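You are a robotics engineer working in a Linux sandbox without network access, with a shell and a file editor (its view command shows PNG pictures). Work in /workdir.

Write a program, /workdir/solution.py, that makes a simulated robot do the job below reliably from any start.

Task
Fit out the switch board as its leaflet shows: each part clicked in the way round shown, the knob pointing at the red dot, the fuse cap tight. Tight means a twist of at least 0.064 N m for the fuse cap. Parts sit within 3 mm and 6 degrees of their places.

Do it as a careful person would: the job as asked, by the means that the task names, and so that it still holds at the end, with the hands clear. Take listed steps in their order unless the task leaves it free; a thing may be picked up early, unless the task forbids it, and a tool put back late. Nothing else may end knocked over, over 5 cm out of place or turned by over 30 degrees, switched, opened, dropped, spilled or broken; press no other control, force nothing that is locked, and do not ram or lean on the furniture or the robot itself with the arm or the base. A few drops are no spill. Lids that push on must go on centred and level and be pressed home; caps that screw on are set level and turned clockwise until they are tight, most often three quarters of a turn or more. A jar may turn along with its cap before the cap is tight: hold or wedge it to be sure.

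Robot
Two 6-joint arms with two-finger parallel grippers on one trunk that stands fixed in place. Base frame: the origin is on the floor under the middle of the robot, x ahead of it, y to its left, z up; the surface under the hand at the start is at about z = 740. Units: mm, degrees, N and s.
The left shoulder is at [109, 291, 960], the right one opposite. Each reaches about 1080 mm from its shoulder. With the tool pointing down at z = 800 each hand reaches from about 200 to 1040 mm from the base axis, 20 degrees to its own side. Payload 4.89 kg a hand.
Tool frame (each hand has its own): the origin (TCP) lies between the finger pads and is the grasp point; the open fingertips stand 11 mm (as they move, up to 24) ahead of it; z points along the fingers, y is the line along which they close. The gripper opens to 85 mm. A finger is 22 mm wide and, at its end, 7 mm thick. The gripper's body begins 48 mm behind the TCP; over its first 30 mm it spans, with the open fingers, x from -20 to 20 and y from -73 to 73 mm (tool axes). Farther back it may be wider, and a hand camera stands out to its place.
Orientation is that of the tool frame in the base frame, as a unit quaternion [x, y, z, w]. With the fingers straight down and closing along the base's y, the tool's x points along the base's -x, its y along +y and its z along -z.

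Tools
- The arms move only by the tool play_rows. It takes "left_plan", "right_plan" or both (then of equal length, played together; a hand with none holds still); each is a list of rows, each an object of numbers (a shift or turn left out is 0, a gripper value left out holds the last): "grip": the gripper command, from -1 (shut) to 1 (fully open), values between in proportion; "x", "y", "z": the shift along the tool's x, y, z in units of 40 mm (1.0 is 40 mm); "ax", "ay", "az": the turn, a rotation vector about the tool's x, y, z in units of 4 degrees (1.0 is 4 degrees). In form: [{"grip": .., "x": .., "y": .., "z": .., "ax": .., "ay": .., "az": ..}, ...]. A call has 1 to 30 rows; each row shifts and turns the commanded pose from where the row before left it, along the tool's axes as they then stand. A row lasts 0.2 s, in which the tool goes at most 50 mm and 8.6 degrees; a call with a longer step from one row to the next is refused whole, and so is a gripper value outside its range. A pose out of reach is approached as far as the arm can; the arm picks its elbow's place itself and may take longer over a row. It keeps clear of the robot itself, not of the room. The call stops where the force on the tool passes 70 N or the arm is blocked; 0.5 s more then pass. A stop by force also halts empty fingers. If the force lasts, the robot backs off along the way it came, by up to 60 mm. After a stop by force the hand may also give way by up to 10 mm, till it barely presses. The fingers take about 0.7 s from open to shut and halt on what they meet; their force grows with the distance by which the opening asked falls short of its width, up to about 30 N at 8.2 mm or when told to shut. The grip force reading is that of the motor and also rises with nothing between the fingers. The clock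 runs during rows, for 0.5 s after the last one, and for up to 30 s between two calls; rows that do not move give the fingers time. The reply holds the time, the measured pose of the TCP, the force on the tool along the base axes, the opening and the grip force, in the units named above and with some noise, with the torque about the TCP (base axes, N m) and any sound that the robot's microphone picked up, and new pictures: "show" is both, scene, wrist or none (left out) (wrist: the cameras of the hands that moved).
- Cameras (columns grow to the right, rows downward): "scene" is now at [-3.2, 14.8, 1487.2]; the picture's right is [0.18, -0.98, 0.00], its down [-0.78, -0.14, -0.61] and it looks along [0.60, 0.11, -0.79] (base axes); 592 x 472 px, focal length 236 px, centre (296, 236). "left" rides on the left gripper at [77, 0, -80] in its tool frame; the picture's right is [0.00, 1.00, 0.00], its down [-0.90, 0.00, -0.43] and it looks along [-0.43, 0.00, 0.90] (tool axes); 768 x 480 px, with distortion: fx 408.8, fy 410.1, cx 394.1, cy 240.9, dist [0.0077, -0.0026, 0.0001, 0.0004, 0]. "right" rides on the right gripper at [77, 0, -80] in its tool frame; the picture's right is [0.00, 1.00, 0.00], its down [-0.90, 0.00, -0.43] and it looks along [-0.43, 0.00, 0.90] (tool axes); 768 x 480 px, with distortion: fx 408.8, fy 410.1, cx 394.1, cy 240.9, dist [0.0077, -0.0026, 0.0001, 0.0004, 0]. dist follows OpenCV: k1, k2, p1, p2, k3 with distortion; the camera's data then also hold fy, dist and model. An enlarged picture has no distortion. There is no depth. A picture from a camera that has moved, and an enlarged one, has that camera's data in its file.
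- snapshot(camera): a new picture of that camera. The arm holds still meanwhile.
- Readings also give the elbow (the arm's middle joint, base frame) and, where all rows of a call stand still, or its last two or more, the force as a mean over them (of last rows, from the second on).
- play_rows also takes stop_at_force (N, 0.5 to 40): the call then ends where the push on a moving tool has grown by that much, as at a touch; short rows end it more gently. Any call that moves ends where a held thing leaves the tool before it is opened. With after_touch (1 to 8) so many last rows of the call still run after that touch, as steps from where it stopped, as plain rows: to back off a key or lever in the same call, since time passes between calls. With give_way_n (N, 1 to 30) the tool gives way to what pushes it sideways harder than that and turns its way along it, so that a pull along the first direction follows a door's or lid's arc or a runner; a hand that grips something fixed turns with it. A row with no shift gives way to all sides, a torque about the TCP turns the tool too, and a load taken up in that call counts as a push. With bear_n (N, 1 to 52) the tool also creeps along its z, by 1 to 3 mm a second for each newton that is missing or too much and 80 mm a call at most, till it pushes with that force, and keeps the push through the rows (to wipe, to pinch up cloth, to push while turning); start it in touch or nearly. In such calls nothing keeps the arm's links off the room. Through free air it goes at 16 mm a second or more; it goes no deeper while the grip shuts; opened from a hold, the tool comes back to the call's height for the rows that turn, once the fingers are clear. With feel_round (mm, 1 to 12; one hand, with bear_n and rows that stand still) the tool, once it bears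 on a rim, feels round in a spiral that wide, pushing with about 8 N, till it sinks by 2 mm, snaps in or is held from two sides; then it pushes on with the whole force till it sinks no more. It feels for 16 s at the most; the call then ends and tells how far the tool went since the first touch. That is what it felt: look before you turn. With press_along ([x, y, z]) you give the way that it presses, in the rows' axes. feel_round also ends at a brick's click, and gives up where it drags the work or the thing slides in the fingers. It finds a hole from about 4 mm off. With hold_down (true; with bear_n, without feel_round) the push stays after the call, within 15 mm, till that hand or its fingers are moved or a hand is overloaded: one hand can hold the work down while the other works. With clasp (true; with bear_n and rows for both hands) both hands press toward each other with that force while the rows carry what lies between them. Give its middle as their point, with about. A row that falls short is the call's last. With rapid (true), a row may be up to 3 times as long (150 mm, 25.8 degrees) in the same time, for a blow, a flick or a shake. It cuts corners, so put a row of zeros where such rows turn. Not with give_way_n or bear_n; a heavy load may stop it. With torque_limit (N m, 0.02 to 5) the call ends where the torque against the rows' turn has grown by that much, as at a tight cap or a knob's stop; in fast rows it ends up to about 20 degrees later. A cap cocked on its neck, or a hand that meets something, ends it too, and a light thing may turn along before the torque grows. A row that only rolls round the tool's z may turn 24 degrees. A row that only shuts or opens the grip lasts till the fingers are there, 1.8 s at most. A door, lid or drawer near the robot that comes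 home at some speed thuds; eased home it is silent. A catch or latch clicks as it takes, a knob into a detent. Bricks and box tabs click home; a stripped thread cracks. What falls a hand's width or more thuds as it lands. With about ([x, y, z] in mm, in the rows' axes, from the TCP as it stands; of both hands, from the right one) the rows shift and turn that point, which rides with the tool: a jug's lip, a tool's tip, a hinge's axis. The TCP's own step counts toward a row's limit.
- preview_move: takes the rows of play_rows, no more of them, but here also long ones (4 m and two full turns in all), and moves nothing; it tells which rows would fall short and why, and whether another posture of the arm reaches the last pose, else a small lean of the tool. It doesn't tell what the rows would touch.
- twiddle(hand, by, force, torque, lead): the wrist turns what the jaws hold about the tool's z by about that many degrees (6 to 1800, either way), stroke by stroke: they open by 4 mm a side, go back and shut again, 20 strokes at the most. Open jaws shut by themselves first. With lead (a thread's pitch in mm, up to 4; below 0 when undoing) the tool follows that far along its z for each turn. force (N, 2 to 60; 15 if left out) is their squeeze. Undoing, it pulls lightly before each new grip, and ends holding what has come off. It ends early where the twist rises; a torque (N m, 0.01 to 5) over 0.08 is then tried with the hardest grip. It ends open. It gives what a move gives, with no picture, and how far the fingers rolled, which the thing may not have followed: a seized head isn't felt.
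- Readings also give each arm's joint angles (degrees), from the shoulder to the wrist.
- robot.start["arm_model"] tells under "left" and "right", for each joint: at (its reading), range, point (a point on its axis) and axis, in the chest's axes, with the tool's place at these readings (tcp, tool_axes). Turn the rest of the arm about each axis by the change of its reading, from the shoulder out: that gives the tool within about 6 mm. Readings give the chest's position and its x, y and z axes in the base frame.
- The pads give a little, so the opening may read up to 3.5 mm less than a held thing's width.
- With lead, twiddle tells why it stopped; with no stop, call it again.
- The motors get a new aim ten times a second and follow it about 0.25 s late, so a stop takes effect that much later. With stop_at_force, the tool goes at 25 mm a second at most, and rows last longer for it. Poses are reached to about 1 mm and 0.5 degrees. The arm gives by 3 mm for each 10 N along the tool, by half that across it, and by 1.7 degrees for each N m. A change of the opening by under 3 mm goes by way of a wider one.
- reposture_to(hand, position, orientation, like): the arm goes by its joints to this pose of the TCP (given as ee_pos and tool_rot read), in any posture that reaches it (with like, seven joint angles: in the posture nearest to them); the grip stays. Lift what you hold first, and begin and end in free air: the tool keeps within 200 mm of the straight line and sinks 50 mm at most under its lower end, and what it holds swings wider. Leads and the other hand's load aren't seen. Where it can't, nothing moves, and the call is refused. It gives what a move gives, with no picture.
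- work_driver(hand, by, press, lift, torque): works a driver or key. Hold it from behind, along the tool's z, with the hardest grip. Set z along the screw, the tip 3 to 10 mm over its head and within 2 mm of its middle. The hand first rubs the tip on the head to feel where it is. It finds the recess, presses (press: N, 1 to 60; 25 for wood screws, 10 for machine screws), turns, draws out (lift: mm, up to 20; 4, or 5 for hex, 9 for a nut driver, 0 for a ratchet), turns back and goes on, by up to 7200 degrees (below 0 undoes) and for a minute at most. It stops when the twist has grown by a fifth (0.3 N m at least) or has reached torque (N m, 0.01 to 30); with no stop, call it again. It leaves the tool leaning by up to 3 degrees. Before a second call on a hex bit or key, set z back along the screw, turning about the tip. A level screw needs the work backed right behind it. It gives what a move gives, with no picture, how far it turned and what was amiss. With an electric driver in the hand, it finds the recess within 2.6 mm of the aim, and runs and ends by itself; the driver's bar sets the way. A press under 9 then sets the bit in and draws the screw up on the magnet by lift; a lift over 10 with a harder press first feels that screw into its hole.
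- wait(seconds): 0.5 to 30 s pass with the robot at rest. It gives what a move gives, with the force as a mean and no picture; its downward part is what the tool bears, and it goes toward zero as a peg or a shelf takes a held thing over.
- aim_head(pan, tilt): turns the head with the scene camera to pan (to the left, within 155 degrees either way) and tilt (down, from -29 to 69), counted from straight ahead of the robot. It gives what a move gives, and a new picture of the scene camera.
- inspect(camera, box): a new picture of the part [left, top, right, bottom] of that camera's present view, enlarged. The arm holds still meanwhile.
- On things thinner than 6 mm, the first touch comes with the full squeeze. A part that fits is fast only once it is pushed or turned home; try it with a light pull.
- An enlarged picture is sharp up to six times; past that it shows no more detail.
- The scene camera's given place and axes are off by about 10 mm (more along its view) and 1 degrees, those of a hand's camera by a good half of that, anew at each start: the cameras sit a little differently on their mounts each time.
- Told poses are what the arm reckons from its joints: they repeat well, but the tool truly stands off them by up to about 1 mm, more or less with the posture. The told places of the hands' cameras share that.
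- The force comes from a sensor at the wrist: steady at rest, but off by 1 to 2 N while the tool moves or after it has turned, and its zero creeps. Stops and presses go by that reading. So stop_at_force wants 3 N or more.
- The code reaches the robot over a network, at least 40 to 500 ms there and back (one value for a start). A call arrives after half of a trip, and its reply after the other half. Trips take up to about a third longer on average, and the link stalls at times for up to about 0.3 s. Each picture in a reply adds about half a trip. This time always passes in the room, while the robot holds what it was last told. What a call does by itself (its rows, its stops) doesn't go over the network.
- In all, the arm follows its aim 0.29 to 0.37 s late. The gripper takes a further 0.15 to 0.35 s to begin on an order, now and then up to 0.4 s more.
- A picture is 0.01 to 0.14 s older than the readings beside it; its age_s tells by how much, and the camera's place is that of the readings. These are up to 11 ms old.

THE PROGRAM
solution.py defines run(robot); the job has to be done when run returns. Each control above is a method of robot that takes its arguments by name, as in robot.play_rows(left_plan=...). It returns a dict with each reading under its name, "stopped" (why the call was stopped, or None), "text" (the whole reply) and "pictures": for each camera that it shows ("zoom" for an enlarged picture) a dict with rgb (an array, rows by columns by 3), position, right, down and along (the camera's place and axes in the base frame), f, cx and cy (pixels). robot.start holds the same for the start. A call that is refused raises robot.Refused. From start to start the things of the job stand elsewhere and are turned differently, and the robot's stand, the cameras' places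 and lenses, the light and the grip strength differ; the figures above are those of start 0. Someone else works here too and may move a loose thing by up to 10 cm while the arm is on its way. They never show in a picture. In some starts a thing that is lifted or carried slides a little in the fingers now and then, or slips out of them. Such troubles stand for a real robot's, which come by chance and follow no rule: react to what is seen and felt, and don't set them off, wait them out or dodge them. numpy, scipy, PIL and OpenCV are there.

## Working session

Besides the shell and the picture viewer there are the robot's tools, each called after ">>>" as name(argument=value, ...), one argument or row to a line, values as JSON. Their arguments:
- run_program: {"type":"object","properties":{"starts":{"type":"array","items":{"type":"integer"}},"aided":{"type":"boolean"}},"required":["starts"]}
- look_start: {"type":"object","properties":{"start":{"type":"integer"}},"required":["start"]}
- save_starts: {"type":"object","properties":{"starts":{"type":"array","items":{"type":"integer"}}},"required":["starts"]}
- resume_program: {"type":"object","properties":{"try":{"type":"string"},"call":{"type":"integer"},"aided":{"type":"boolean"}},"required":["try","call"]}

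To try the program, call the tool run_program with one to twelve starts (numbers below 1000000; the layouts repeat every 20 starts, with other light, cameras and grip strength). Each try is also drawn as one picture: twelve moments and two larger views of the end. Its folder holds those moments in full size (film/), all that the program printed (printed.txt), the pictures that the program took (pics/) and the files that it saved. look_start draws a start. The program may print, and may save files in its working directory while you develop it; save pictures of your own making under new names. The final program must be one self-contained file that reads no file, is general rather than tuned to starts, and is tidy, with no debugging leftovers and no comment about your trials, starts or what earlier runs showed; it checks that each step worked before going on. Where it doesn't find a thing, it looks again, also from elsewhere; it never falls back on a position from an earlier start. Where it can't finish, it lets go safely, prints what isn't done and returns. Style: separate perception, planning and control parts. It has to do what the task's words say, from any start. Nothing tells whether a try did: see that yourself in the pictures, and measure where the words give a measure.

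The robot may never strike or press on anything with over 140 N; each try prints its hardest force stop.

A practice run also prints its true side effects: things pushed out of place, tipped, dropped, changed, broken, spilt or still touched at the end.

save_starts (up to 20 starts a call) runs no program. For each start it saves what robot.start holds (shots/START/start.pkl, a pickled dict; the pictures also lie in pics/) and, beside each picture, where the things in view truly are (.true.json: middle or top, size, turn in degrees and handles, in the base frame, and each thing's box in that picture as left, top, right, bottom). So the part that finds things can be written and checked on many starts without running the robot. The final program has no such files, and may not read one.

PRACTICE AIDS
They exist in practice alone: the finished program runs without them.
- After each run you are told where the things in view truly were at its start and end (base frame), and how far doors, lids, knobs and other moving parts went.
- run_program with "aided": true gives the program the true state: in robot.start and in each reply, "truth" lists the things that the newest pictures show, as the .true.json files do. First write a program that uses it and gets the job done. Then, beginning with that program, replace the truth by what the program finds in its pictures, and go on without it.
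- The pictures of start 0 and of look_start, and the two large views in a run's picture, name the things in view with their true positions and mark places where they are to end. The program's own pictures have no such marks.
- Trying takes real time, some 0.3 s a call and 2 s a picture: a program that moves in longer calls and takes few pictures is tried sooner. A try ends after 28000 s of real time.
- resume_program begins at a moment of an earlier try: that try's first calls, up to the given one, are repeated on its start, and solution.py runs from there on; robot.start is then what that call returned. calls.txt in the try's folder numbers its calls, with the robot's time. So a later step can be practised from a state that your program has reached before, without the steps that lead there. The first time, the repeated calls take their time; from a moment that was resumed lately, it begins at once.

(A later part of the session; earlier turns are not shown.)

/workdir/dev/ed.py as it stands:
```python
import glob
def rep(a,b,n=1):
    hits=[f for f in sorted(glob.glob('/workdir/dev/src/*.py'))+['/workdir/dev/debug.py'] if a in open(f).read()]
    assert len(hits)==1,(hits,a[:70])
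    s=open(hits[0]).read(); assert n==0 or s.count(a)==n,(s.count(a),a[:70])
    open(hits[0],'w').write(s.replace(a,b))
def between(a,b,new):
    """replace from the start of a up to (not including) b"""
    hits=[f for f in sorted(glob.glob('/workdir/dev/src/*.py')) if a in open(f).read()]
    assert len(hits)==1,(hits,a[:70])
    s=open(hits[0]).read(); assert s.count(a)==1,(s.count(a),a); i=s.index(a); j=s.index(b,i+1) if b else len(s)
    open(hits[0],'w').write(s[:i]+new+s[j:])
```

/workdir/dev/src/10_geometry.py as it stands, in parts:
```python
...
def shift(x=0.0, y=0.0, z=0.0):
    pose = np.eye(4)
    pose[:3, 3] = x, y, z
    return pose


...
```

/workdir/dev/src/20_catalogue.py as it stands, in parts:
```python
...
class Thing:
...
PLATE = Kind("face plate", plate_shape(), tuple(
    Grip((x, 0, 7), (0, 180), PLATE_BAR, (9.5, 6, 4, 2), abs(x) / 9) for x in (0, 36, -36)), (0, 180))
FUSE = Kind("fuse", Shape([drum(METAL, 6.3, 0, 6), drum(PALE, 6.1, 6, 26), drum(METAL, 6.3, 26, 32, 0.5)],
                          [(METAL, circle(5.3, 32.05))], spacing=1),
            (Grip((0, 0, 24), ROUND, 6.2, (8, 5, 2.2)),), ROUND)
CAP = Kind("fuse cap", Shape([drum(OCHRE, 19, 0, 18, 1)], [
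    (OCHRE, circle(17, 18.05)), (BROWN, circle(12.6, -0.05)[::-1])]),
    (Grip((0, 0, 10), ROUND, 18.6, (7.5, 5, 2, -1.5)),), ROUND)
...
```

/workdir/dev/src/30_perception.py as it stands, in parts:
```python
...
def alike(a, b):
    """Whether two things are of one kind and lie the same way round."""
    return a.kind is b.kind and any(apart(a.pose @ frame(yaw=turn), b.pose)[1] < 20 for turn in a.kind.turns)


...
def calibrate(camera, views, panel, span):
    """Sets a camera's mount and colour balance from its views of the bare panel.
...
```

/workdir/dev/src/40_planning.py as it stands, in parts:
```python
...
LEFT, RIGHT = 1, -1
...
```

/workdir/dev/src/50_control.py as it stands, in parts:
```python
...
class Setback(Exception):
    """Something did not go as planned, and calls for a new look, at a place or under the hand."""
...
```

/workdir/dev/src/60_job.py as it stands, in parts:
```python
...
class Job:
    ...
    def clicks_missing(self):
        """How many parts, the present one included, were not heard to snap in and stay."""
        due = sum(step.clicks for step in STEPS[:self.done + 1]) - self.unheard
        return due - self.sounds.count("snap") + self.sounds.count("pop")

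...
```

```bash
cd /workdir; cat dev/src/50_*; cat dev/debug.py dev/drops.py
```

```text
# =============================================================================
# Control
# =============================================================================

WIDE_OPEN = 85.0
OVERRUN = 120.0     # how far a hand travels on before it notes a loss


class Setback(Exception):
    """Something did not go as planned, and calls for a new look, at a place or under the hand."""

    def __init__(self, reason, place=None):
        super().__init__(reason)
        self.place = place


class Arm:
    """An arm with its gripper and its camera."""

    def __init__(self, robot, side, sounds):
        self.robot, self.side, self.sounds = robot, side, sounds
        self.name = "left" if side == LEFT else "right"
        self.camera = Camera()
        self.reply = robot.start
        self.load = None        # what it holds, in the tool frame
        self.width = 0.0        # and how wide that is
        self.squeezing = False
        picture = robot.start["pictures"][self.name]
        self.first_view = View(picture, self.camera, self.told, self.opening)

    @property
    def told(self):
        pose = shift(*self.reply[f"{self.name}_ee_pos"])
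        pose[:3, :3] = Rotation.from_quat(self.reply[f"{self.name}_tool_rot"]).as_matrix()
        return pose

    @property
    def pose(self):
        return self.camera.level @ self.told

    @property
    def opening(self):
        return self.reply[f"{self.name}_opening"]

    @property
    def yaw(self):
        return bearing(-self.pose[:3, 0])

    @property
    def fingertips(self):
        return carry(self.pose, (0, 0, fingertip_reach(self.opening)))

    @property
    def held(self):
        return self.load and self.load.moved(self.pose)

    def note(self, reply):
        before, self.reply = self.fingertips, reply
        for line in reply["text"].splitlines():
            if line.startswith("heard"):
                self.sounds += re.findall("snap|pop|crack", line)
        if self.load and abs(self.opening - self.width) > 4:
            name, self.width = self.load.kind.name, self.opening
            self.load = self.load.moved(shift(z=12)) if self.opening > 3 else None
            back = before - self.fingertips
            raise Setback(f"the {name} slipped from the grip",
                          self.fingertips + unit(back) * min(np.linalg.norm(back), OVERRUN))

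    def call(self, tool, **arguments):
        try:
            return getattr(self.robot, tool)(**arguments)
        except self.robot.Refused as refusal:
            raise Setback(f"{tool} was refused: {refusal}") from refusal

    def play(self, rows, **options):
        """Plays rows; gives the reason why they were stopped, or None."""
        for first in range(0, len(rows), 30):
            self.note(self.call("play_rows", **{f"{self.name}_plan": rows[first:first + 30]}, **options))
            if self.reply["stopped"]:
                break
        return self.reply["stopped"]

    def rows(self, poses):
        rows = []
        for before, after in zip([self.pose, *poses], poses):
            step = inverse(before) @ after
            values = np.r_[step[:3, 3] / 40, turn_of(step) / 4]
            rows.append(dict(zip(("x", "y", "z", "ax", "ay", "az"), values.tolist())))
        return rows

    def follow(self, poses, opening=None):
        """Goes through free air; tells whether it got to the end."""
        rows = self.rows(poses) + [{}]
        if opening is not None:
            rows[len(rows) // 3]["grip"] = grip_command(opening)
            self.squeezing = False
        stopped = self.play(rows)
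        if stopped and "left the tool" not in stopped:
            raise Setback(f"the {self.name} arm was {stopped}")
        return not stopped

    def move(self, goal, stride=20.0):
        """Goes straight to a pose that is near."""
        for _ in range(3):
            if self.follow(straight_way(self.side, self.pose, goal, stride)):
                return
        raise Setback(f"the {self.name} arm keeps stopping")

    def feel(self, goal, force, stride=2.5):
        """Goes toward a pose until it meets a force; tells whether it met one."""
        poses = straight_way(self.side, self.pose, goal, stride)
        return bool(self.play(self.rows(poses), stop_at_force=force))

    def rub(self):
        """Leans on what the tool touches and circles outward, so that a part on a rim drops in."""
        turns = np.linspace(0.3, 2.3, 28)
        self.play(self.rows([shift(*carry(frame(yaw=360 * turn), (min(7, 6 * turn), 0, -3))) @ self.pose
                             for turn in turns]))

    def back_off(self, distance):
        self.move(self.pose @ shift(z=-distance))

    def open_to(self, opening):
        self.squeezing = opening == 0
        self.play([{"grip": grip_command(opening)}])

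    def grasp(self, thing, width):
        """Shuts the fingers on a thing, which they centre and square between them."""
        self.open_to(0)
        if abs(self.opening - width) > 2.5:
            raise Setback(f"the fingers shut to {self.opening} mm on the {thing.kind.name}")
        self.load, self.width = thing, self.opening

    def release(self):
        self.load = None
        self.open_to(self.opening + RELEASE)

    def screw(self, torque, lead):
        """Turns what is between the fingers clockwise; gives the angle, and whether it met the torque."""
        self.open_to(0)
        self.note(self.call("twiddle", hand=self.name, by=720, force=20, torque=torque, lead=lead))
        return abs(self.reply["fingers rolled"]), "torque asked" in (self.reply["stopped"] or "")

    def holds_twist(self, torque):
        """Whether what is between the fingers withstands a clockwise torque within a few degrees."""
        self.open_to(0)
        stopped = self.play([{"az": 0.3}] * 8, torque_limit=torque)
        self.release()
        return "torque" in (stopped or "")

    def look(self, thing=None):
        """A view of everything ahead, or enlarged round a thing."""
        first = self.first_view
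        size, middle = first.size, first.size / 2
        if thing:
            point = carry(first.tool @ inverse(self.pose), thing.middle)
            zoom = np.clip(size[1] / first.scale(point) / (2 * thing.kind.shape.radius + 30), 1, 4)
            size = size / zoom
            middle = np.clip(first.project(point), size / 2, first.size - size / 2)
        box = np.round(np.r_[middle - size / 2, middle + size / 2]).astype(int).tolist()
        picture = self.call("inspect", camera=self.name, box=box)["pictures"]["zoom"]
        return View(picture, self.camera, self.told, self.opening)


def grip_command(opening):
    return float(np.clip(2 * opening / WIDE_OPEN - 1, -1, 1))


# ---- development logging
import pickle as _pk, time as _time, io as _io, traceback as _tb
np.set_printoptions(precision=1,suppress=True,linewidth=250)
_G={'t':0,'n':0,'truth':[],'views':0,'depth':0,'rec':0}
_LOG=open('log.txt','w')
def _log(*a): print(f"{_G['n']:4d} {_G['t']:6.1f}",*a,file=_LOG,flush=True)
def _d(x):
    if isinstance(x,Thing): return f'<{x.kind.name} {x.pose[:3,3].round(1)} y{bearing(x.pose[:3,1])-90:.1f} t{x.tilt:.1f} s{x.score:.2f}>'
    if isinstance(x,np.ndarray) and x.shape==(4,4): return f'[{x[:3,3].round(1)} y{wrap(bearing(x[:3,1])-90):.1f} t{angle_between(x[:3,2],-UP):.1f}]'
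    if isinstance(x,Transfer): return f'T({x.thing.kind.name} s{x.side} w{x.width} o{x.opening} {_d(x.pick)} {_d(x.place)})'
    if isinstance(x,(list,tuple)): return '('+' '.join(map(_d,x))+')'
    if isinstance(x,View): return f'v{getattr(x,"idx","?")}'
    if isinstance(x,Arm): return x.name[0].upper()
    if isinstance(x,Step): return x.kind.name
    if isinstance(x,Kind): return x.name
    if isinstance(x,float): return f'{x:.2f}'
    if isinstance(x,(int,str,bool,type(None),np.ndarray)): return str(x)
    return ''
class _P(_pk.Pickler):
    def persistent_id(s,o):
        if isinstance(o,Kind):
            if o.name=='mounting panel': return 'board_after(%d)'%[n for n in range(_G['job'].done,-1,-1) if board_after(n) is o][0]
            return [k for k,v in globals().items() if v is o][0]
        if isinstance(o,Family): return 'FAMILIES[%d]'%FAMILIES.index(o)
        if isinstance(o,Step): return 'STEPS[%d]'%STEPS.index(o)
        if isinstance(o,Thing): return ('thing',o.kind,o.pose,o.score,o.checked)
        if isinstance(o,Camera): return ('camera',dict(o.__dict__))
        if isinstance(o,Scene): return ('scene',dict(o.__dict__))
        if isinstance(o,View): return ('view',o.idx,dict(o.camera.__dict__),list(o.covers))
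def _rec(name,args):
    _G['rec']+=1
    with open(f'rec_{_G["rec"]:03d}_{name}.pkl','wb') as f: _P(f).dump(args)
    return f'#{_G["rec"]}'
def _truth(t,tool=None):
    if not isinstance(t,Thing): return ''
    m=t.middle if tool is None else t.moved(tool).middle
    T=[g for g in _G['truth'] if 'size' in g and (max(g['size'])>100)==(t.kind.shape.radius>60)]
    if not T: return ''
    g=min(T,key=lambda g:np.linalg.norm(m-g['centre'])+50*(t.kind.name not in g['name']))
    return f"TRUE {g['name']} d{(m-g['centre']).round(1)} y{g['yaw']} t{g['tilt']}"
def _wrap(owner,name,rec=False,post=None,top=False,pre=False):
    f=owner[name] if isinstance(owner,dict) else getattr(owner,name)
    def g(*a,**k):
        if top and _G['depth']: return f(*a,**k)
        tag=_rec(name,(a,k)) if rec else ''
        if pre: _log('>>',name,_d(a))
        t0=_time.process_time(); _G['depth']+=rec
        try: r=f(*a,**k)
        finally: _G['depth']-=rec
        dt=_time.process_time()-t0
        if not pre: _log(name,tag,_d(a) if name not in ('find_parts','plan_transfer') else '','->',_d(r),post(a,r) if post else '',f'cpu{dt:.1f}' if dt>1 else '')
        return r
    if isinstance(owner,dict): owner[name]=g
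    else: setattr(owner,name,g)
class _R:
    def __init__(s,r): s.r=r; s.start=r.start; s.Refused=r.Refused
    def __getattr__(s,n):
        def f(**k):
            r=getattr(s.r,n)(**k); _G['n']+=1; _G['t']=r.get('time_s',_G['t'])
            if n=='inspect': _G['truth']=r.get('truth') or []; _G['pic']=r['pictures']['zoom']
            ex=[l[:150] for l in r['text'].split('\n') if not l.startswith(('time_s','left_','right_','chest','head pan','left joints','right joints','truth')) and 'as much as was asked' not in l]
            if ex and n!='inspect': _log('   !',n,ex)
            return r
        return f
_look=Arm.look
def _look2(s,*a,**k):
    v=_look(s,*a,**k); _G['views']+=1; v.idx=_G['views']; v.truth=_G['truth']; p=dict(_G['pic']); p['rgb']=cv2.imencode('.jpg',np.asarray(p['rgb'],np.uint8),[1,98,cv2.IMWRITE_JPEG_SAMPLING_FACTOR,cv2.IMWRITE_JPEG_SAMPLING_FACTOR_444])[1]
    _pk.dump((p,s.told,s.opening,_G['truth']),open(f'view_{v.idx:03d}.pkl','wb')); return v
Arm.look=_look2
_si=Setback.__init__
def _si2(s,*a): _si(s,*a); _log('SETBACK',*a)
Setback.__init__=_si2
_g=globals()
def _have(o,n): return n in o if isinstance(o,dict) else hasattr(o,n)
for _o,_n,_k in [(_g,'identify',dict(rec=True,top=True,post=lambda a,r:_truth(r))),(_g,'recognise',dict(rec=True,top=True,post=lambda a,r:_truth(r)+f' chk{r and r.checked}')),(_g,'track',dict(rec=True,top=True,post=lambda a,r:_truth(r))),
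    (_g,'find_panel',{}),(_g,'find_in_seat',dict(rec=True,top=True,post=lambda a,r:_truth(r))),
    (_g,'find_in_hand',dict(rec=True,post=lambda a,r:f'slid {r.middle-a[0].middle} {turn_of(r.pose@inverse(a[0].pose))} '+_truth(r,a[1].tool))),
    (_g,'calibrate',dict(rec=True,post=lambda a,r:f'{a[0].mount[:3,3]} {turn_of(a[0].mount)} lev {a[0].level[2,3]:.1f}')),
    (Scene,'find_trays',dict(rec=True,post=lambda a,r:_d(a[0].fixtures))),(Scene,'find_parts',dict(rec=True,post=lambda a,r:'TRUE '+str({(g['name'],tuple(g['centre']),g['yaw'],g['tilt']) for v in a[1] for g in v.truth if a[2][0].name in g['name']}))),
    (Job,'plan',{}),(Job,'press',{}),(Job,'check_pointer',{}),(Job,'inspect',dict(pre=True)),(Scene,'find_plate',dict(rec=True,post=lambda a,r:_d([p for p in a[0].parts if p.kind is PLATE]))),(Scene,'find_board',dict(rec=True,post=lambda a,r:_d(a[0].board))),(Job,'aim',{}),(Job,'fit_part',dict(pre=True)),(Job,'recover',dict(pre=True)),(Job,'put_down',dict(pre=True)),
    (Arm,'screw',{}),(Arm,'holds_twist',{}),(Arm,'rub',{}),(Arm,'grasp',dict(post=lambda a,r:a[0].opening)),
    (Arm,'feel',dict(post=lambda a,r:f'at {(a[0].pose[:3,3]-a[1][:3,3]).round(1)} {turn_of(a[0].pose@inverse(a[1]))} F{a[0].reply[a[0].name+"_contact_force"]}'))]:
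    if _have(_o,_n): _wrap(_o,_n,**_k)
_ji=Job.__init__
def _ji2(s,r): _G['job']=s; _ji(s,r)
Job.__init__=_ji2
_run=run
def run(robot):
    try: _run(_R(robot))
    except Exception: _log(_tb.format_exc()); print('CRASH',_tb.format_exc()[-300:])
    _log('END',_G['job'].done,_G['job'].sounds.count('snap'),_G['job'].sounds.count('pop'),f'cpu {_time.process_time():.0f}')


# ---- fault injection for practice: lets each part go once while it is carried
_D={'done':set(),'rng':None}
_play=Arm.play
def _play2(s,rows,**o):
    job=_G['job']
    if _D['rng'] is None: _D['rng']=np.random.default_rng(int(s.first_view.image.sum())%100000)
    if s.load and not o and len(rows)>6 and job.done not in _D['done'] and job.done>=3:
        _D['done'].add(job.done); rng=_D['rng']
        k=int(rng.integers(0,len(rows))) if rng.random()<0.5 else -int(rng.integers(0,2))
        rows=[{} for _ in range(-k)]+[dict(r) for r in rows]+[{} for _ in range(6)]; _log('DROP',k,len(rows)); k=max(k,0)
        rows[k]['grip']=grip_command(s.width+9); rows[k+2]['grip']=-1; rows=rows[:k+4]+[{},{},{}]
    return _play(s,rows,**o)
Arm.play=_play2
_persist=Job.persist
def _persist2(s,action,*a,attempts):
    try: _persist(s,action,*a,attempts=4)
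    except Setback as e:
        if not a: raise
        _log('SETBACK GAVE UP',e); s.free_hand(s.busy)
Job.persist=_persist2
_locate=Job.locate
def _locate2(s,kind):
    if _D.get('lost')==s.done: raise Setback('still lost')
    try: return _locate(s,kind)
    except Setback as e:
        if 'to be found' in str(e): _D['lost']=s.done
        raise
Job.locate=_locate2
_recover=Job.recover
Job.recover=lambda s,e: None if _D.get('lost')==s.done else _recover(s,e)
```

```bash
cd /workdir; cat dev/src/60_*
```

```text
# =============================================================================
# The job
# =============================================================================

TIGHT = 0.064               # N m
THREAD_PITCH = 2.0
CLOSE, WIDE_VIEW = 210, 340  # distances from which a hand looks
PROBES = [(0, 0)] + [radius * np.array([np.cos(angle), np.sin(angle)])
                     for radius, first in ((1.4, 0), (2.6, np.pi / 4))
                     for angle in first + np.arange(4) * np.pi / 2]


class Job:
    def __init__(self, robot):
        self.sounds = []
        self.arms = {side: Arm(robot, side, self.sounds) for side in (RIGHT, LEFT)}
        self.busy = self.arms[RIGHT]    # the arm that was last sent somewhere
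        self.scene = Scene()
        self.done = 0                   # how many of the steps
        self.placed = False             # whether the present step's part stands in its seat
        self.unheard = 0                # snaps of parts that proved to be home without one
        self.surveys = 0
        self.doubts = []                # places where the present step's part was sought in vain

    # ---- moving and looking

    def travel(self, arm, goal, opening=None):
        for _ in range(3):
            route = plan_route(arm.side, arm.pose, goal, max(arm.opening, opening or 0),
                               arm.load, self.scene.obstacles())
            if route is None:
                break
            if arm.follow(route, opening) and apart(arm.pose, goal)[0] < 12:
                if opening is not None and abs(arm.opening - opening) > 2:
                    arm.open_to(opening)
                return
        raise Setback(f"the {arm.name} arm finds no way")

    def rest(self, arm):
        if apart(arm.pose, rest_pose(arm.side))[0] > 30:
            self.travel(arm, rest_pose(arm.side))

    def go(self, arm, goal, opening=None):
        """Brings a hand to a pose, with the other one out of its way."""
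        self.rest(self.arms[-arm.side])
        self.busy = arm
        self.travel(arm, goal, opening)

    def look(self, arm, thing=None):
        view = arm.look(thing)
        view.covers = self.scene.fixtures + ([arm.held] if arm.load else [])
        return view

    def look_from(self, arm, poses):
        views = []
        for pose in poses:
            self.go(arm, pose, WIDE_OPEN)
            views.append(self.look(arm))
        return views

    def look_round(self, point, distance):
        """Views of a point from several sides, by the hand that has the most of them."""
        poses = {side: viewpoints(side, point, distance, self.scene.obstacles()) for side in self.arms}
        side = max(poses, key=lambda side: (len(poses[side]), side * point[1] + 150 * (side == self.busy.side)))
        return self.look_from(self.arms[side], poses[side])

    def survey(self):
        self.surveys += 1
        return [view for arm in self.arms.values()
                for view in self.look_from(arm, survey_poses(arm.side, self.surveys - 1))]

    def calibrate(self, arm, views):
        """Learns a hand's errors from views of the bare panel and a touch on it; gives the panel."""
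        scene, camera = self.scene, arm.camera
        top = carry(scene.board.pose, (0, 0, PANEL_HEIGHT))
        far = viewpoints(arm.side, top + (0, arm.side * 130, 0), 380, scene.obstacles())
        near = viewpoints(arm.side, top, CLOSE, scene.obstacles())
        views += self.look_from(arm, far[::-1] + near)
        own = [view for view in views if view.camera is camera]
        panel = calibrate(camera, own, find_panel(Plan(own, *scene.area, 4)) or scene.board, 24)
        if panel:
            touch = hand_pose(carry(panel.pose, (0, 0, PANEL_HEIGHT + fingertip_reach(0))), arm.yaw)
            self.go(arm, shift(z=22) @ touch, 0)
            if arm.feel(shift(z=-8) @ touch, 5) and abs(arm.pose[2, 3] - touch[2, 3]) < 5:
                camera.level = shift(z=touch[2, 3] - arm.pose[2, 3]) @ camera.level
            panel = calibrate(camera, own, panel, 8)
        if not panel:
            raise Setback("the mounting panel is not to be seen")
        return panel

    def get_bearings(self):
        scene, views = self.scene, self.survey()
        scene.leaflet = find_leaflet(views)
        scene.board = find_panel(Plan(views, *scene.area, 4))
        if not scene.board:
            raise Setback("the mounting panel is not to be seen")
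        scene.board = self.calibrate(self.arms[LEFT], views)
        panel, camera = self.calibrate(self.arms[RIGHT], views), self.arms[RIGHT].camera
        camera.level = shift(*(scene.board.middle - panel.middle)) @ camera.level
        scene.leaflet = find_leaflet(views)
        scene.find_plate(views)
        scene.find_trays(views)
        scene.find_parts(views, self.wanted, *scene.area)

    # ---- finding parts

    @property
    def wanted(self):
        return [step.kind for step in STEPS[self.done:]]

    def search(self, views, point, span, floors, least):
        """Looks within a span of a point for the present part and for what lay there; gives the finds."""
        kinds = [self.wanted[0], *(part.kind for part in self.scene.parts_near(point, 1.5 * span + 30))]
        return self.scene.find_parts(views, kinds, point[:2] - span, point[:2] + span, floors, least)

    def search_near(self, point):
        """Looks anew at the surroundings of a point, on the board as well as beside it."""
        scene, floors = self.scene, (LOW_FLOOR,)
        views = self.look_round(np.r_[point[:2], TABLE + 20], WIDE_VIEW)
        if not views:
            return
        if np.linalg.norm((point - scene.board.middle)[:2]) < 280:
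            scene.find_board(views, board_after(self.done))
            floors += BOARD_FLOORS
        if self.wanted[0] is PLATE:
            scene.find_plate(views, (TABLE + 16, *floors))
        else:
            self.search(views, point, 160, floors, LIKELY)

    def inspect(self, part):
        """Replaces a doubtful part, and what lies round it, by what close views show."""
        views = self.look_round(part.middle, CLOSE)
        floors = {LOW_FLOOR, max(LOW_FLOOR, floor_under(part.middle, self.scene.fixtures) - 2)}
        for thing in self.search(views, part.middle, 55, floors, PLAUSIBLE) if views else [part]:
            thing.checked = True

    def likeliest(self, kind):
        """The loose part that is most likely of a kind, or may turn out to be; or None."""
        def merit(part):
            better = sum(other.kind is part.kind and other.score > part.score for other in self.scene.parts)
            spare = better >= self.wanted.count(part.kind)
            if part.kind is kind:
                in_the_way = part.middle[2] > TABLE + PANEL_HEIGHT
                chance = 0.6 + min(part.score, 0.7) - 0.2 * (part.tilt > 20) + 0.5 * in_the_way
            elif PLATE in (kind, part.kind) or part.kind is FUSE:
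                chance = 0
            elif part.tilt > 20 and FAMILY[part.kind] is FAMILY[kind]:
                chance = 0.2 + min(part.score, 0.7)
            else:
                chance = 0 if part.checked else 0.25 * (part.score < SURE) + 0.25 * spare
            doubts = sum(np.linalg.norm(part.middle - place) < 12 for place in self.doubts)
            return chance - 0.45 * doubts - np.linalg.norm(part.middle - self.scene.board.middle) / 1e4

        return max((part for part in self.scene.parts if merit(part) > 0.1), key=merit, default=None)

    def locate(self, kind):
        """A part that is fairly sure to be of a kind, or must be stood up to tell."""
        for surveyed in (False, True):
            while part := self.likeliest(kind):
                if part.checked or kind is PLATE or (part.kind is kind and part.score >= SURE and part.tilt < 20):
                    return part
                self.inspect(part)
            if not surveyed:
                views = self.survey()
                if kind is PLATE:
                    self.scene.find_plate(views, (LOW_FLOOR, *BOARD_FLOORS))
                self.scene.find_parts(views, self.wanted, *self.scene.area, (LOW_FLOOR, *BOARD_FLOORS))
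        raise Setback(f"no {kind.name} is to be found")

    def examine(self, arm, part):
        """A part as the hand that hovers over it sees it."""
        seen = recognise(part, self.look(arm, part))
        self.scene.parts.remove(part)
        if not seen:
            self.doubts.append(part.middle)
            raise Setback(f"the {part.kind.name} is not where it was seen", part.middle)
        self.scene.parts.append(seen)
        return seen

    # ---- taking parts

    def plan(self, part, step):
        """How to bring a part to its seat, or else it or a neighbour to a better place.

        Gives the transfer, and whether it leads to the seat.
        """
        scene, hands = self.scene, {side: arm.pose for side, arm in self.arms.items()}
        if part.kind is step.kind and (part.tilt < 20 or part.kind in (FUSE, PLATE)):
            for least in (LIKELY, SURE):
                goals = seats(step, scene.board, step.caught)
                if transfer := plan_transfer(part, goals, hands, scene.obstacles(part, least)):
                    return transfer, True
        neighbours = [other for other in scene.parts_near(part.middle, 75) if other is not part]
        for thing, pitch in itertools.product((part, *neighbours[:2]), (0, 88)):
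            goals = resting_places(thing.kind, scene, pitch)
            if transfer := plan_transfer(thing, goals, hands, scene.obstacles(thing)):
                return transfer, False
        self.doubts.append(part.middle)
        raise Setback(f"the fingers cannot get at the {part.kind.name}", part.middle)

    def fetch(self, step):
        """Takes a step's part in hand; gives the arm and its pose at the seat."""
        for _ in range(8):
            transfer, _ = self.plan(self.locate(step.kind), step)
            arm = self.arms[transfer.side]
            self.go(arm, transfer.pick @ shift(z=-HOVER), transfer.opening)
            part = self.examine(arm, transfer.thing)
            if not part.checked:
                self.inspect(part)
                continue
            transfer, direct = self.plan(part, step)
            arm, hover, part = self.arms[transfer.side], transfer.pick @ shift(z=-HOVER), transfer.thing
            if max(apart(arm.pose, hover)) > 15:
                self.go(arm, hover, transfer.opening)
                transfer.thing = self.examine(arm, part)
                transfer.pick = shift(*(transfer.thing.middle - part.middle)) @ transfer.pick
            self.take(arm, transfer)
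            if direct:
                return arm, transfer.place
            self.put_down(arm, transfer.place)
        raise Setback(f"the {step.kind.name} cannot be got hold of")

    def take(self, arm, transfer):
        part = transfer.thing
        if abs(arm.opening - transfer.opening) > 2:
            arm.open_to(transfer.opening)
        arm.move(transfer.pick @ shift(z=-28))
        for _ in range(2):
            if not arm.feel(transfer.pick, 5, stride=4):
                break
        miss = inverse(arm.pose) @ transfer.pick
        if miss[2, 3] > 2.5:
            raise Setback(f"the fingers met something on their way to the {part.kind.name}")
        arm.grasp(Thing(part.kind, shift(miss[0, 3], 0, miss[2, 3]) @ inverse(transfer.hold)), transfer.width)
        self.scene.parts.remove(part)
        arm.move(shift(z=24) @ arm.pose, stride=10)

    def put_down(self, arm, place):
        self.go(arm, shift(z=20) @ place)
        arm.feel(shift(z=-25) @ place, 5)
        held = arm.held
        lowest = carry(held.pose, held.kind.shape.corners)[:, 2].min()
        self.scene.parts.append(Thing(held.kind, shift(z=TABLE - lowest) @ held.pose, PLAUSIBLE))
        arm.release()
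        arm.back_off(HOVER)

    # ---- fitting parts

    def aim(self, arm, step):
        """The tool's pose that brings the held part onto its seat, from a look at both."""
        wide = self.look(arm)
        close = wide if step.kind is PLATE else self.look(arm, arm.held)
        load = find_in_hand(arm.load, close)
        if load.score > PLAUSIBLE:
            arm.load = load
        wide.covers = close.covers = [arm.held]
        board = track(self.scene.board, [wide, close])
        if board.score < PLAUSIBLE:
            raise Setback("the mounting panel is not where it was seen")
        self.scene.board = board
        goals = seats(step, board, 0) @ inverse(arm.load.pose)
        return min(goals, key=lambda goal: apart(goal, arm.pose)[1])

    def set_in(self, step, arm, place):
        """Leads the held part into its seat as far as it goes lightly, and lets go.

        Where it lands on the rim, it tries again a little to each side.
        """
        above = step.mouth + 16
        self.go(arm, shift(z=above - step.caught) @ place)
        for offset in PROBES:
            goal = shift(*offset) @ self.aim(arm, step)
            arm.move(shift(z=step.mouth + 9) @ goal)
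            arm.move(shift(z=step.mouth + 3) @ goal)
            for force in (6, 10):
                arm.feel(shift(z=-3) @ goal, force)
                if arm.pose[2, 3] - goal[2, 3] < step.caught:
                    arm.release()
                    return
            arm.move(shift(z=above) @ goal)
        raise Setback(f"the {step.kind.name} does not go in")

    def clicks_missing(self):
        """How many parts, the present one included, were not heard to snap in and stay."""
        due = sum(step.clicks for step in STEPS[:self.done + 1]) - self.unheard
        return due - self.sounds.count("snap") + self.sounds.count("pop")

    def press(self, arm, step):
        """Presses on a part's middle with shut fingers; gives how far it stands above its seat."""
        top = self.scene.board.pose @ step.seat @ shift(z=step.kind.shape.height + fingertip_reach(0))
        turns = (0, 180) if step.kind is PLATE else (0, 90, 180, 270) if step.kind in NARROW else ROUND
        goals = [top @ frame(yaw=turn) @ DOWN for turn in turns]
        goal = min(goals, key=lambda goal: (not approachable(arm.side, goal, self.scene.obstacles()),
                                            apart(goal, arm.pose)[1]))
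        above = shift(z=step.caught + 6) @ goal
        if apart(arm.pose, above)[1] > 10 or np.linalg.norm((arm.pose - above)[:2, 3]) > 15:
            arm.back_off(25)
            self.go(arm, above, 0)
        else:
            arm.back_off(max(0.0, above[2, 3] - arm.pose[2, 3]))
            arm.open_to(0)
        for force in step.force * np.array([1, 1, 1.5, 1.5]):
            arm.move(shift(z=-3) @ above)
            arm.feel(shift(z=-force / 2) @ goal, force)
            proud = arm.pose[2, 3] - goal[2, 3]
            if proud < -4 or (proud < 1 and self.clicks_missing() <= 0):
                break
            if step.kind is PLATE and proud > 2:
                arm.rub()
        arm.move(above)
        return proud

    def press_home(self, arm, step):
        if not -3 < self.press(arm, step) < (4 if step.kind is CAP else 1.5):
            raise Setback(f"the {step.kind.name} does not sit in its place")
        for earlier in reversed(STEPS[:self.done] if PLATE in self.wanted else ()):
            if self.clicks_missing() > 0 and "pop" in self.sounds:
                self.press(arm, earlier)
        self.unheard += self.clicks_missing()

    def tighten(self, arm, step):
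        """Screws the cap on until it holds a twist well over what is asked."""
        def over_cap(height):
            return hand_pose(carry(self.scene.board.pose @ step.seat, (0, 0, height + fingertip_reach(19))), arm.yaw)

        turned = 0.0
        arm.open_to(29)
        for _ in range(4):
            arm.move(over_cap(14))
            arm.move(over_cap(7.5))
            angle, met = arm.screw(2 * TIGHT, THREAD_PITCH)
            turned += angle
            arm.move(over_cap(5) @ frame(yaw=-12))
            if met and turned > 180 and arm.holds_twist(1.7 * TIGHT):
                arm.back_off(25)
                return
        raise Setback("the fuse cap does not get tight")

    def check_pointer(self, arm, step):
        """Makes sure that the knob points at the red dot."""
        arm.open_to(WIDE_OPEN)
        arm.back_off(20)
        views = [self.look(arm), self.look(arm, Thing(KNOB, self.scene.board.pose @ step.seat))]
        seat = track(self.scene.board, views).pose @ step.seat
        knob = identify(FAMILY[KNOB], seat, views[1:])
        if knob and knob.score > PLAUSIBLE and apart(knob.pose, seat)[1] > 3.5:
            raise Setback("the knob does not point at the red dot")

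    def fit_part(self, step):
        if not self.placed:
            self.set_in(step, *self.fetch(step))
            self.placed = True
        self.press_home(self.busy, step)
        if step.kind is CAP:
            self.tighten(self.busy, step)
        if step.kind is KNOB:
            self.check_pointer(self.busy, step)

    # ---- the whole

    def free_hand(self, arm):
        """Puts down what a hand holds, or lets go of what it touches."""
        if arm.load:
            for pitch, rise in itertools.product((0, 88), (1, 5, 15)):
                goals = shift(z=rise) @ resting_places(arm.load.kind, self.scene, pitch)
                _, place = plan_placing(arm.side, arm.pose, inverse(arm.load.pose), arm.width, goals,
                                        self.scene.obstacles())
                if place is not None:
                    self.put_down(arm, place)
                    return
        if arm.squeezing:
            arm.release()
        if arm.fingertips[2] < TRAVEL_HEIGHT:
            arm.back_off(30)

    def review_seat(self, step):
        """Looks whether a step's part is in its seat, and decides whether it may stay there."""
        scene = self.scene
        views = self.look_round(carry(scene.board.pose @ step.seat, step.kind.shape.middle), CLOSE)
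        scene.find_board(views, board_after(self.done))
        for view in views:
            view.covers = [scene.board]
        part = find_in_seat(step, scene.board, views) if views else None
        stays = step.kind in (PLATE, FUSE, CAP) or not self.placed
        self.placed = bool(part) and stays and alike(part, Thing(step.kind, scene.board.pose @ step.seat))
        if part and not self.placed:
            scene.parts.append(Thing(part.kind, part.pose, checked=True))
        return bool(part)

    def recover(self, setback):
        """Frees the hand and looks at the place where things went wrong."""
        point = self.busy.fingertips if setback.place is None else setback.place
        self.free_hand(self.busy)
        if len(self.scene.bare):
            step = STEPS[self.done]
            at_seat = np.linalg.norm(point[:2] - (self.scene.board.pose @ step.seat)[:2, 3]) < 50
            if not ((self.placed or at_seat) and self.review_seat(step)):
                self.search_near(point)

    def persist(self, action, *arguments, attempts):
        setback = None
        for _ in range(attempts):
            try:
                if setback:
                    self.recover(setback)
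                return action(*arguments)
            except Setback as latest:
                setback = latest
        raise setback

    def carry_out(self):
        self.persist(self.get_bearings, attempts=3)
        for step in STEPS:
            self.persist(self.fit_part, step, attempts=7)
            self.done, self.placed, self.doubts = self.done + 1, False, []
            self.scene.board = Thing(board_after(self.done), self.scene.board.pose)

    def withdraw(self):
        for arm in (self.busy, self.arms[-self.busy.side]):
            for action in (self.free_hand, self.rest):
                with contextlib.suppress(Setback):
                    action(arm)


def run(robot):
    job = Job(robot)
    try:
        job.carry_out()
    except Setback as setback:
        print(f"Stopped because {setback}. Not fitted: {', '.join(kind.name for kind in job.wanted)}.")
    finally:
        job.withdraw()
```

```bash
cd /workdir; cat dev/common.py; cat dev/lg.sh dev/sl.py; ls runs | tail -30; du -sh runs; df -h . | tail -1
```

```text
import os
os.environ['OMP_NUM_THREADS']='1'; os.environ['OPENBLAS_NUM_THREADS']='1'
import glob,pickle,time,sys,json
for _f in sorted(glob.glob('/workdir/dev/src/*.py')): exec(compile(open(_f).read(),_f,'exec'))
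cv2.setNumThreads(1)
np.set_printoptions(precision=2,suppress=True,linewidth=170)
NOM=np.eye(4); NOM[:3,:3]=Rotation.from_matrix(np.array([[0,1,0],[-.9027,0,-.4302],[-.4302,0,.9027]]).T).as_matrix(); NOM[:3,3]=[77,0,-80]
def mkview(pic,cam,op=85):
    v=View(pic,cam,np.eye(4),op); v.told_tool=v.told@inverse(NOM); return v
def load(s):
    D=pickle.load(open(glob.glob(f'/workdir/runs/00[67]_start{s}/data.pkl')[0],'rb'))
    cams={h:Camera() for h in ('left','right')}
    S=[mkview(p,cams[h]) for h,p in D['survey']]
    C={h:[mkview(p,cams[h]) for hh,p in D['cal'] if hh==h] for h in cams}
    T=list({(t['name'],tuple(t['centre'])):t for t in D['truth']}.values())
    return cams,S,C,T
def draw(view,things,sc=1):
    im=cv2.resize(np.uint8(view.image.clip(0,255))[:,:,::-1],None,fx=sc,fy=sc,interpolation=cv2.INTER_CUBIC)
    for t in things:
        P,Tn,L=visible_outline(t.kind.shape,t.pose,view)
        for a,b in zip((view.project(P-Tn*L[:,None]*.25)+.5)*sc-.5,(view.project(P+Tn*L[:,None]*.25)+.5)*sc-.5):
            cv2.line(im,tuple(np.int32(a*16)),tuple(np.int32(b*16)),(255,0,255),1,cv2.LINE_AA,4)
    return im
def cmp(t,T):
    g=min((g for g in T if 'size' in g and (max(g['size'])>100)==(t.kind.shape.radius>60) and ('tray' in g['name'])==('tray' in t.kind.name)),key=lambda g:np.linalg.norm(t.middle-g['centre']))
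    dy=min((wrap(bearing(t.pose[:3,0])-g['yaw']+k) for k in t.kind.turns),key=abs)
    return g,t.middle-g['centre'],dy
KINDS={k.name:k for k in NARROW+WIDE+(CAP,KNOB,PLATE)}; KINDS['white fuse']=FUSE
def truth_thing(g):
    k=KINDS[g['name']]; return Thing(k,frame((*g['centre'][:2],g['foot_top_z'][0]),g['yaw']))
def prep(s):
    cams,S,C,T=load(s); f=f'/tmp/prep{s}.pkl'
    if not os.path.exists(f):
        panel=find_large(board_after(0),Plan(S,(300,-400),(1000,400),4),740)
        for h in cams: p=calibrate(cams[h],C[h],panel)
        L=[p,find_large(PLATE,Plan(S,(280,-650),(1100,650),3),756,PROPPED),find_leaflet(S[:4])]
        for v in S: v.covers=L[:3]
        plan=Plan(S,(280,-650),(1100,650),3)
        L+=[find_large(MODULE_TRAY,plan,740,others=L[:2])]; L+=[find_large(PLATE_TRAY,plan,740,others=[p,L[3]])]
        pickle.dump(({h:c.__dict__ for h,c in cams.items()},[t.pose for t in L]),open(f,'wb'))
    cd,ps=pickle.load(open(f,'rb'))
    for h in cams: cams[h].__dict__.update(cd[h])
    L=[Thing(k,p) for k,p in zip((board_after(0),PLATE,LEAFLET,MODULE_TRAY,PLATE_TRAY),ps)]
    for v in S: v.covers=L[:3]
    return S,L,T
def crop(v,P,things=(),r=40,out=200,txt=''):
    u=v.project(np.array(P,float)); k=out/2/(r*v.scale(np.array(P,float)))
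    im=cv2.warpAffine(np.uint8(v.image.clip(0,255))[:,:,::-1],np.array([[k,0,out/2-k*u[0]],[0,k,out/2-k*u[1]]]),(out,out),flags=cv2.INTER_CUBIC)
    for t in things:
        for a in (v.project(visible_outline(t.kind.shape,t.pose,v)[0])-u)*k+out/2: cv2.circle(im,tuple(np.int32(a*16)),10,(255,0,255),-1,cv2.LINE_AA,4)
    for i,l in enumerate(txt.split('\n')): cv2.putText(im,l,(2,12+13*i),0,.42,(255,0,0),1,cv2.LINE_AA)
    return im
def sheet(ims,cols,name='/workdir/dev/m.png'):
    ims=ims+[0*ims[0]]*(-len(ims)%cols); cv2.imwrite(name,np.vstack([np.hstack(ims[i:i+cols]) for i in range(0,len(ims),cols)]))
def rundir(r): return glob.glob(f'/workdir/runs/{r}')[0]
def getview(r,idx,cam=None):
    p,told,op,truth=pickle.load(open(f'{rundir(r)}/view_{idx:03d}.pkl','rb')); p=dict(p); p['rgb']=cv2.imdecode(p['rgb'],1)
    v=View(p,cam or Camera(),told,op); v.truth=truth; v.idx=idx; return v
def rec(r,n):
    class U(pickle.Unpickler):
        def persistent_load(s,o):
            if isinstance(o,str): return eval(o)
            if o[0]=='thing': return Thing(*o[1:])
            if o[0]=='camera': c=Camera(); c.__dict__.update(o[1]); return c
            if o[0]=='scene': c=Scene(); c.__dict__.update(o[1]); return c
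            if o[0]=='view':
                c=Camera(); c.__dict__.update(o[2]); v=getview(r,o[1],c); v.covers=o[3]; return v
    return U(open(glob.glob(f'{rundir(r)}/rec_{n:03d}_*')[0],'rb')).load()[0]
def recs(pattern,word,name=''):
    """(run, number, log line) of the recorded calls"""
    for d in sorted(glob.glob(f'/workdir/runs/{pattern}')):
        for l in open(d+'/log.txt'):
            m=re.search(word+r' #(\d+)',l)
            if m and re.search(name,l): yield d.split('/')[-1],int(m[1]),l
#!/bin/bash
# lg.sh run from to [width]
awk -v a=$2 -v b=$3 '$1>=a && $1<=b' /workdir/runs/$1/log.txt | sed -E 's/ +/ /g; s/((track|find_in_hand|recognise) #[0-9]+) \(<[^>]*>/\1/; s/(identify #[0-9]+) \( \[\[[^]]*\][^]]*\]/\1/; s/plan \( <[^>]*>[^)]*\)/plan/; s/mounting panel/P/g; s/; the commanded pose is now the measured one//; s/^ ([0-9]+) [0-9.]+/\1/' | cut -c1-${4:-190}
import os,sys,glob,re
for d in sorted(glob.glob('/workdir/runs/%s*'%sys.argv[1])):
    L=open(d+'/log.txt').read().splitlines(); step=''; k=0
    print('==',d.split('/')[-1],L[-1][:100])
    for l in L:
        if '>> fit_part' in l: step=l.split('(')[1][:-1].strip()
        m=re.search(r'slid \[(.*?)\] \[(.*?)\]',l)
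        if m:
            a=[float(x) for x in (m[1]+' '+m[2]).split()]
            if max(map(abs,a))>2.5 and len(sys.argv)>2: print('  ',l[:11],step,'slid',a,l[l.find('TRUE'):].split(' d')[-1])
        if 'SETBACK' in l or 'Error' in l or ('   !' in l and "['heard: snap']" not in l and 'twiddle' not in l) or 'put_down' in l or 'DROP' in l:
            k+=1
            if k<=int(os.environ.get('N',14)) and 'torque grew' not in l: print('  ',re.sub(r'; the commanded pose is now the measured one|   ! play_rows| hand| in row \d+','',l)[:130],'|',step)
017_start21
018_start20
018_start22
018_start23
018_start24
018_start25
018_start27
018_start29
018_start30
019_start30
020_start30
021_start21
022_start20
022_start21
022_start23
022_start27
023_start24
023_start26
023_start28
023_start31
023_start34
023_start36
023_start38
023_start39
024_start40
024_start41
024_start42
024_start43
024_start45
024_start47
3.1G	runs
/dev/vda        252G  4.6G   77G   6% /
```

```bash
cd /workdir; cp -r dev/src dev/src_024; python3 - <<'P'
exec(open('dev/ed.py').read())
# 1
rep('''        scene.board = self.calibrate(self.arms[LEFT], views)
        panel, camera = self.calibrate(self.arms[RIGHT], views), self.arms[RIGHT].camera
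        camera.level = shift(*(scene.board.middle - panel.middle)) @ camera.level
''','''        for side in (LEFT, RIGHT):
            scene.board = self.calibrate(self.arms[side], views)
''')
# 3
rep('''        for line in reply["text"].splitlines():
            if line.startswith("heard"):
                self.sounds += re.findall("snap|pop|crack", line)
        if self.load''','''        if self.load''')
rep('''            return getattr(self.robot, tool)(**arguments)
        except self.robot.Refused as refusal:
            raise Setback(f"{tool} was refused: {refusal}") from refusal
''','''            reply = getattr(self.robot, tool)(**arguments)
        except self.robot.Refused as refusal:
            raise Setback(f"{tool} was refused: {refusal}") from refusal
        for line in reply["text"].splitlines():
            if line.startswith("heard"):
                self.sounds += re.findall("snap|pop", line)
        return reply
''')
# 5
rep('''        self.unheard = 0 ''','''        self.reviewed = False           # and whether it has been seen there
        self.unheard = 0 ''')
rep('''        self.unheard += self.clicks_missing()
''','''        if self.clicks_missing() > 0 and not self.reviewed:
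            raise Setback(f"the {step.kind.name} was not heard to click")
        self.unheard += self.clicks_missing()
''')
rep('''        stays = step.kind in (PLATE, FUSE, CAP) or not self.placed
        self.placed = bool(part) and stays and alike(part, Thing(step.kind, scene.board.pose @ step.seat))
''','''        stays = step.kind in (PLATE, FUSE, CAP) or not self.reviewed
        self.placed = bool(part) and stays and alike(part, Thing(step.kind, scene.board.pose @ step.seat))
        self.reviewed = self.placed
''')
rep('''            self.done, self.placed, self.doubts = self.done + 1, False, []
''','''            self.done, self.placed, self.reviewed, self.doubts = self.done + 1, False, False, []
''')
P
grep -n "crack" dev/src/*; for r in 40 43; do echo == $r; grep -n "fit_part.*knob" runs/024_start$r/log.txt | head -3; done
```

```text
== 40
353: 542 1143.0 >> fit_part ( regulator knob)
364: 554 1165.2 >> fit_part ( regulator knob)
== 43
343: 534 1160.2 >> fit_part ( regulator knob)
353: 548 1186.5 >> fit_part ( regulator knob)
414: 634 1296.2 >> fit_part ( regulator knob)
```

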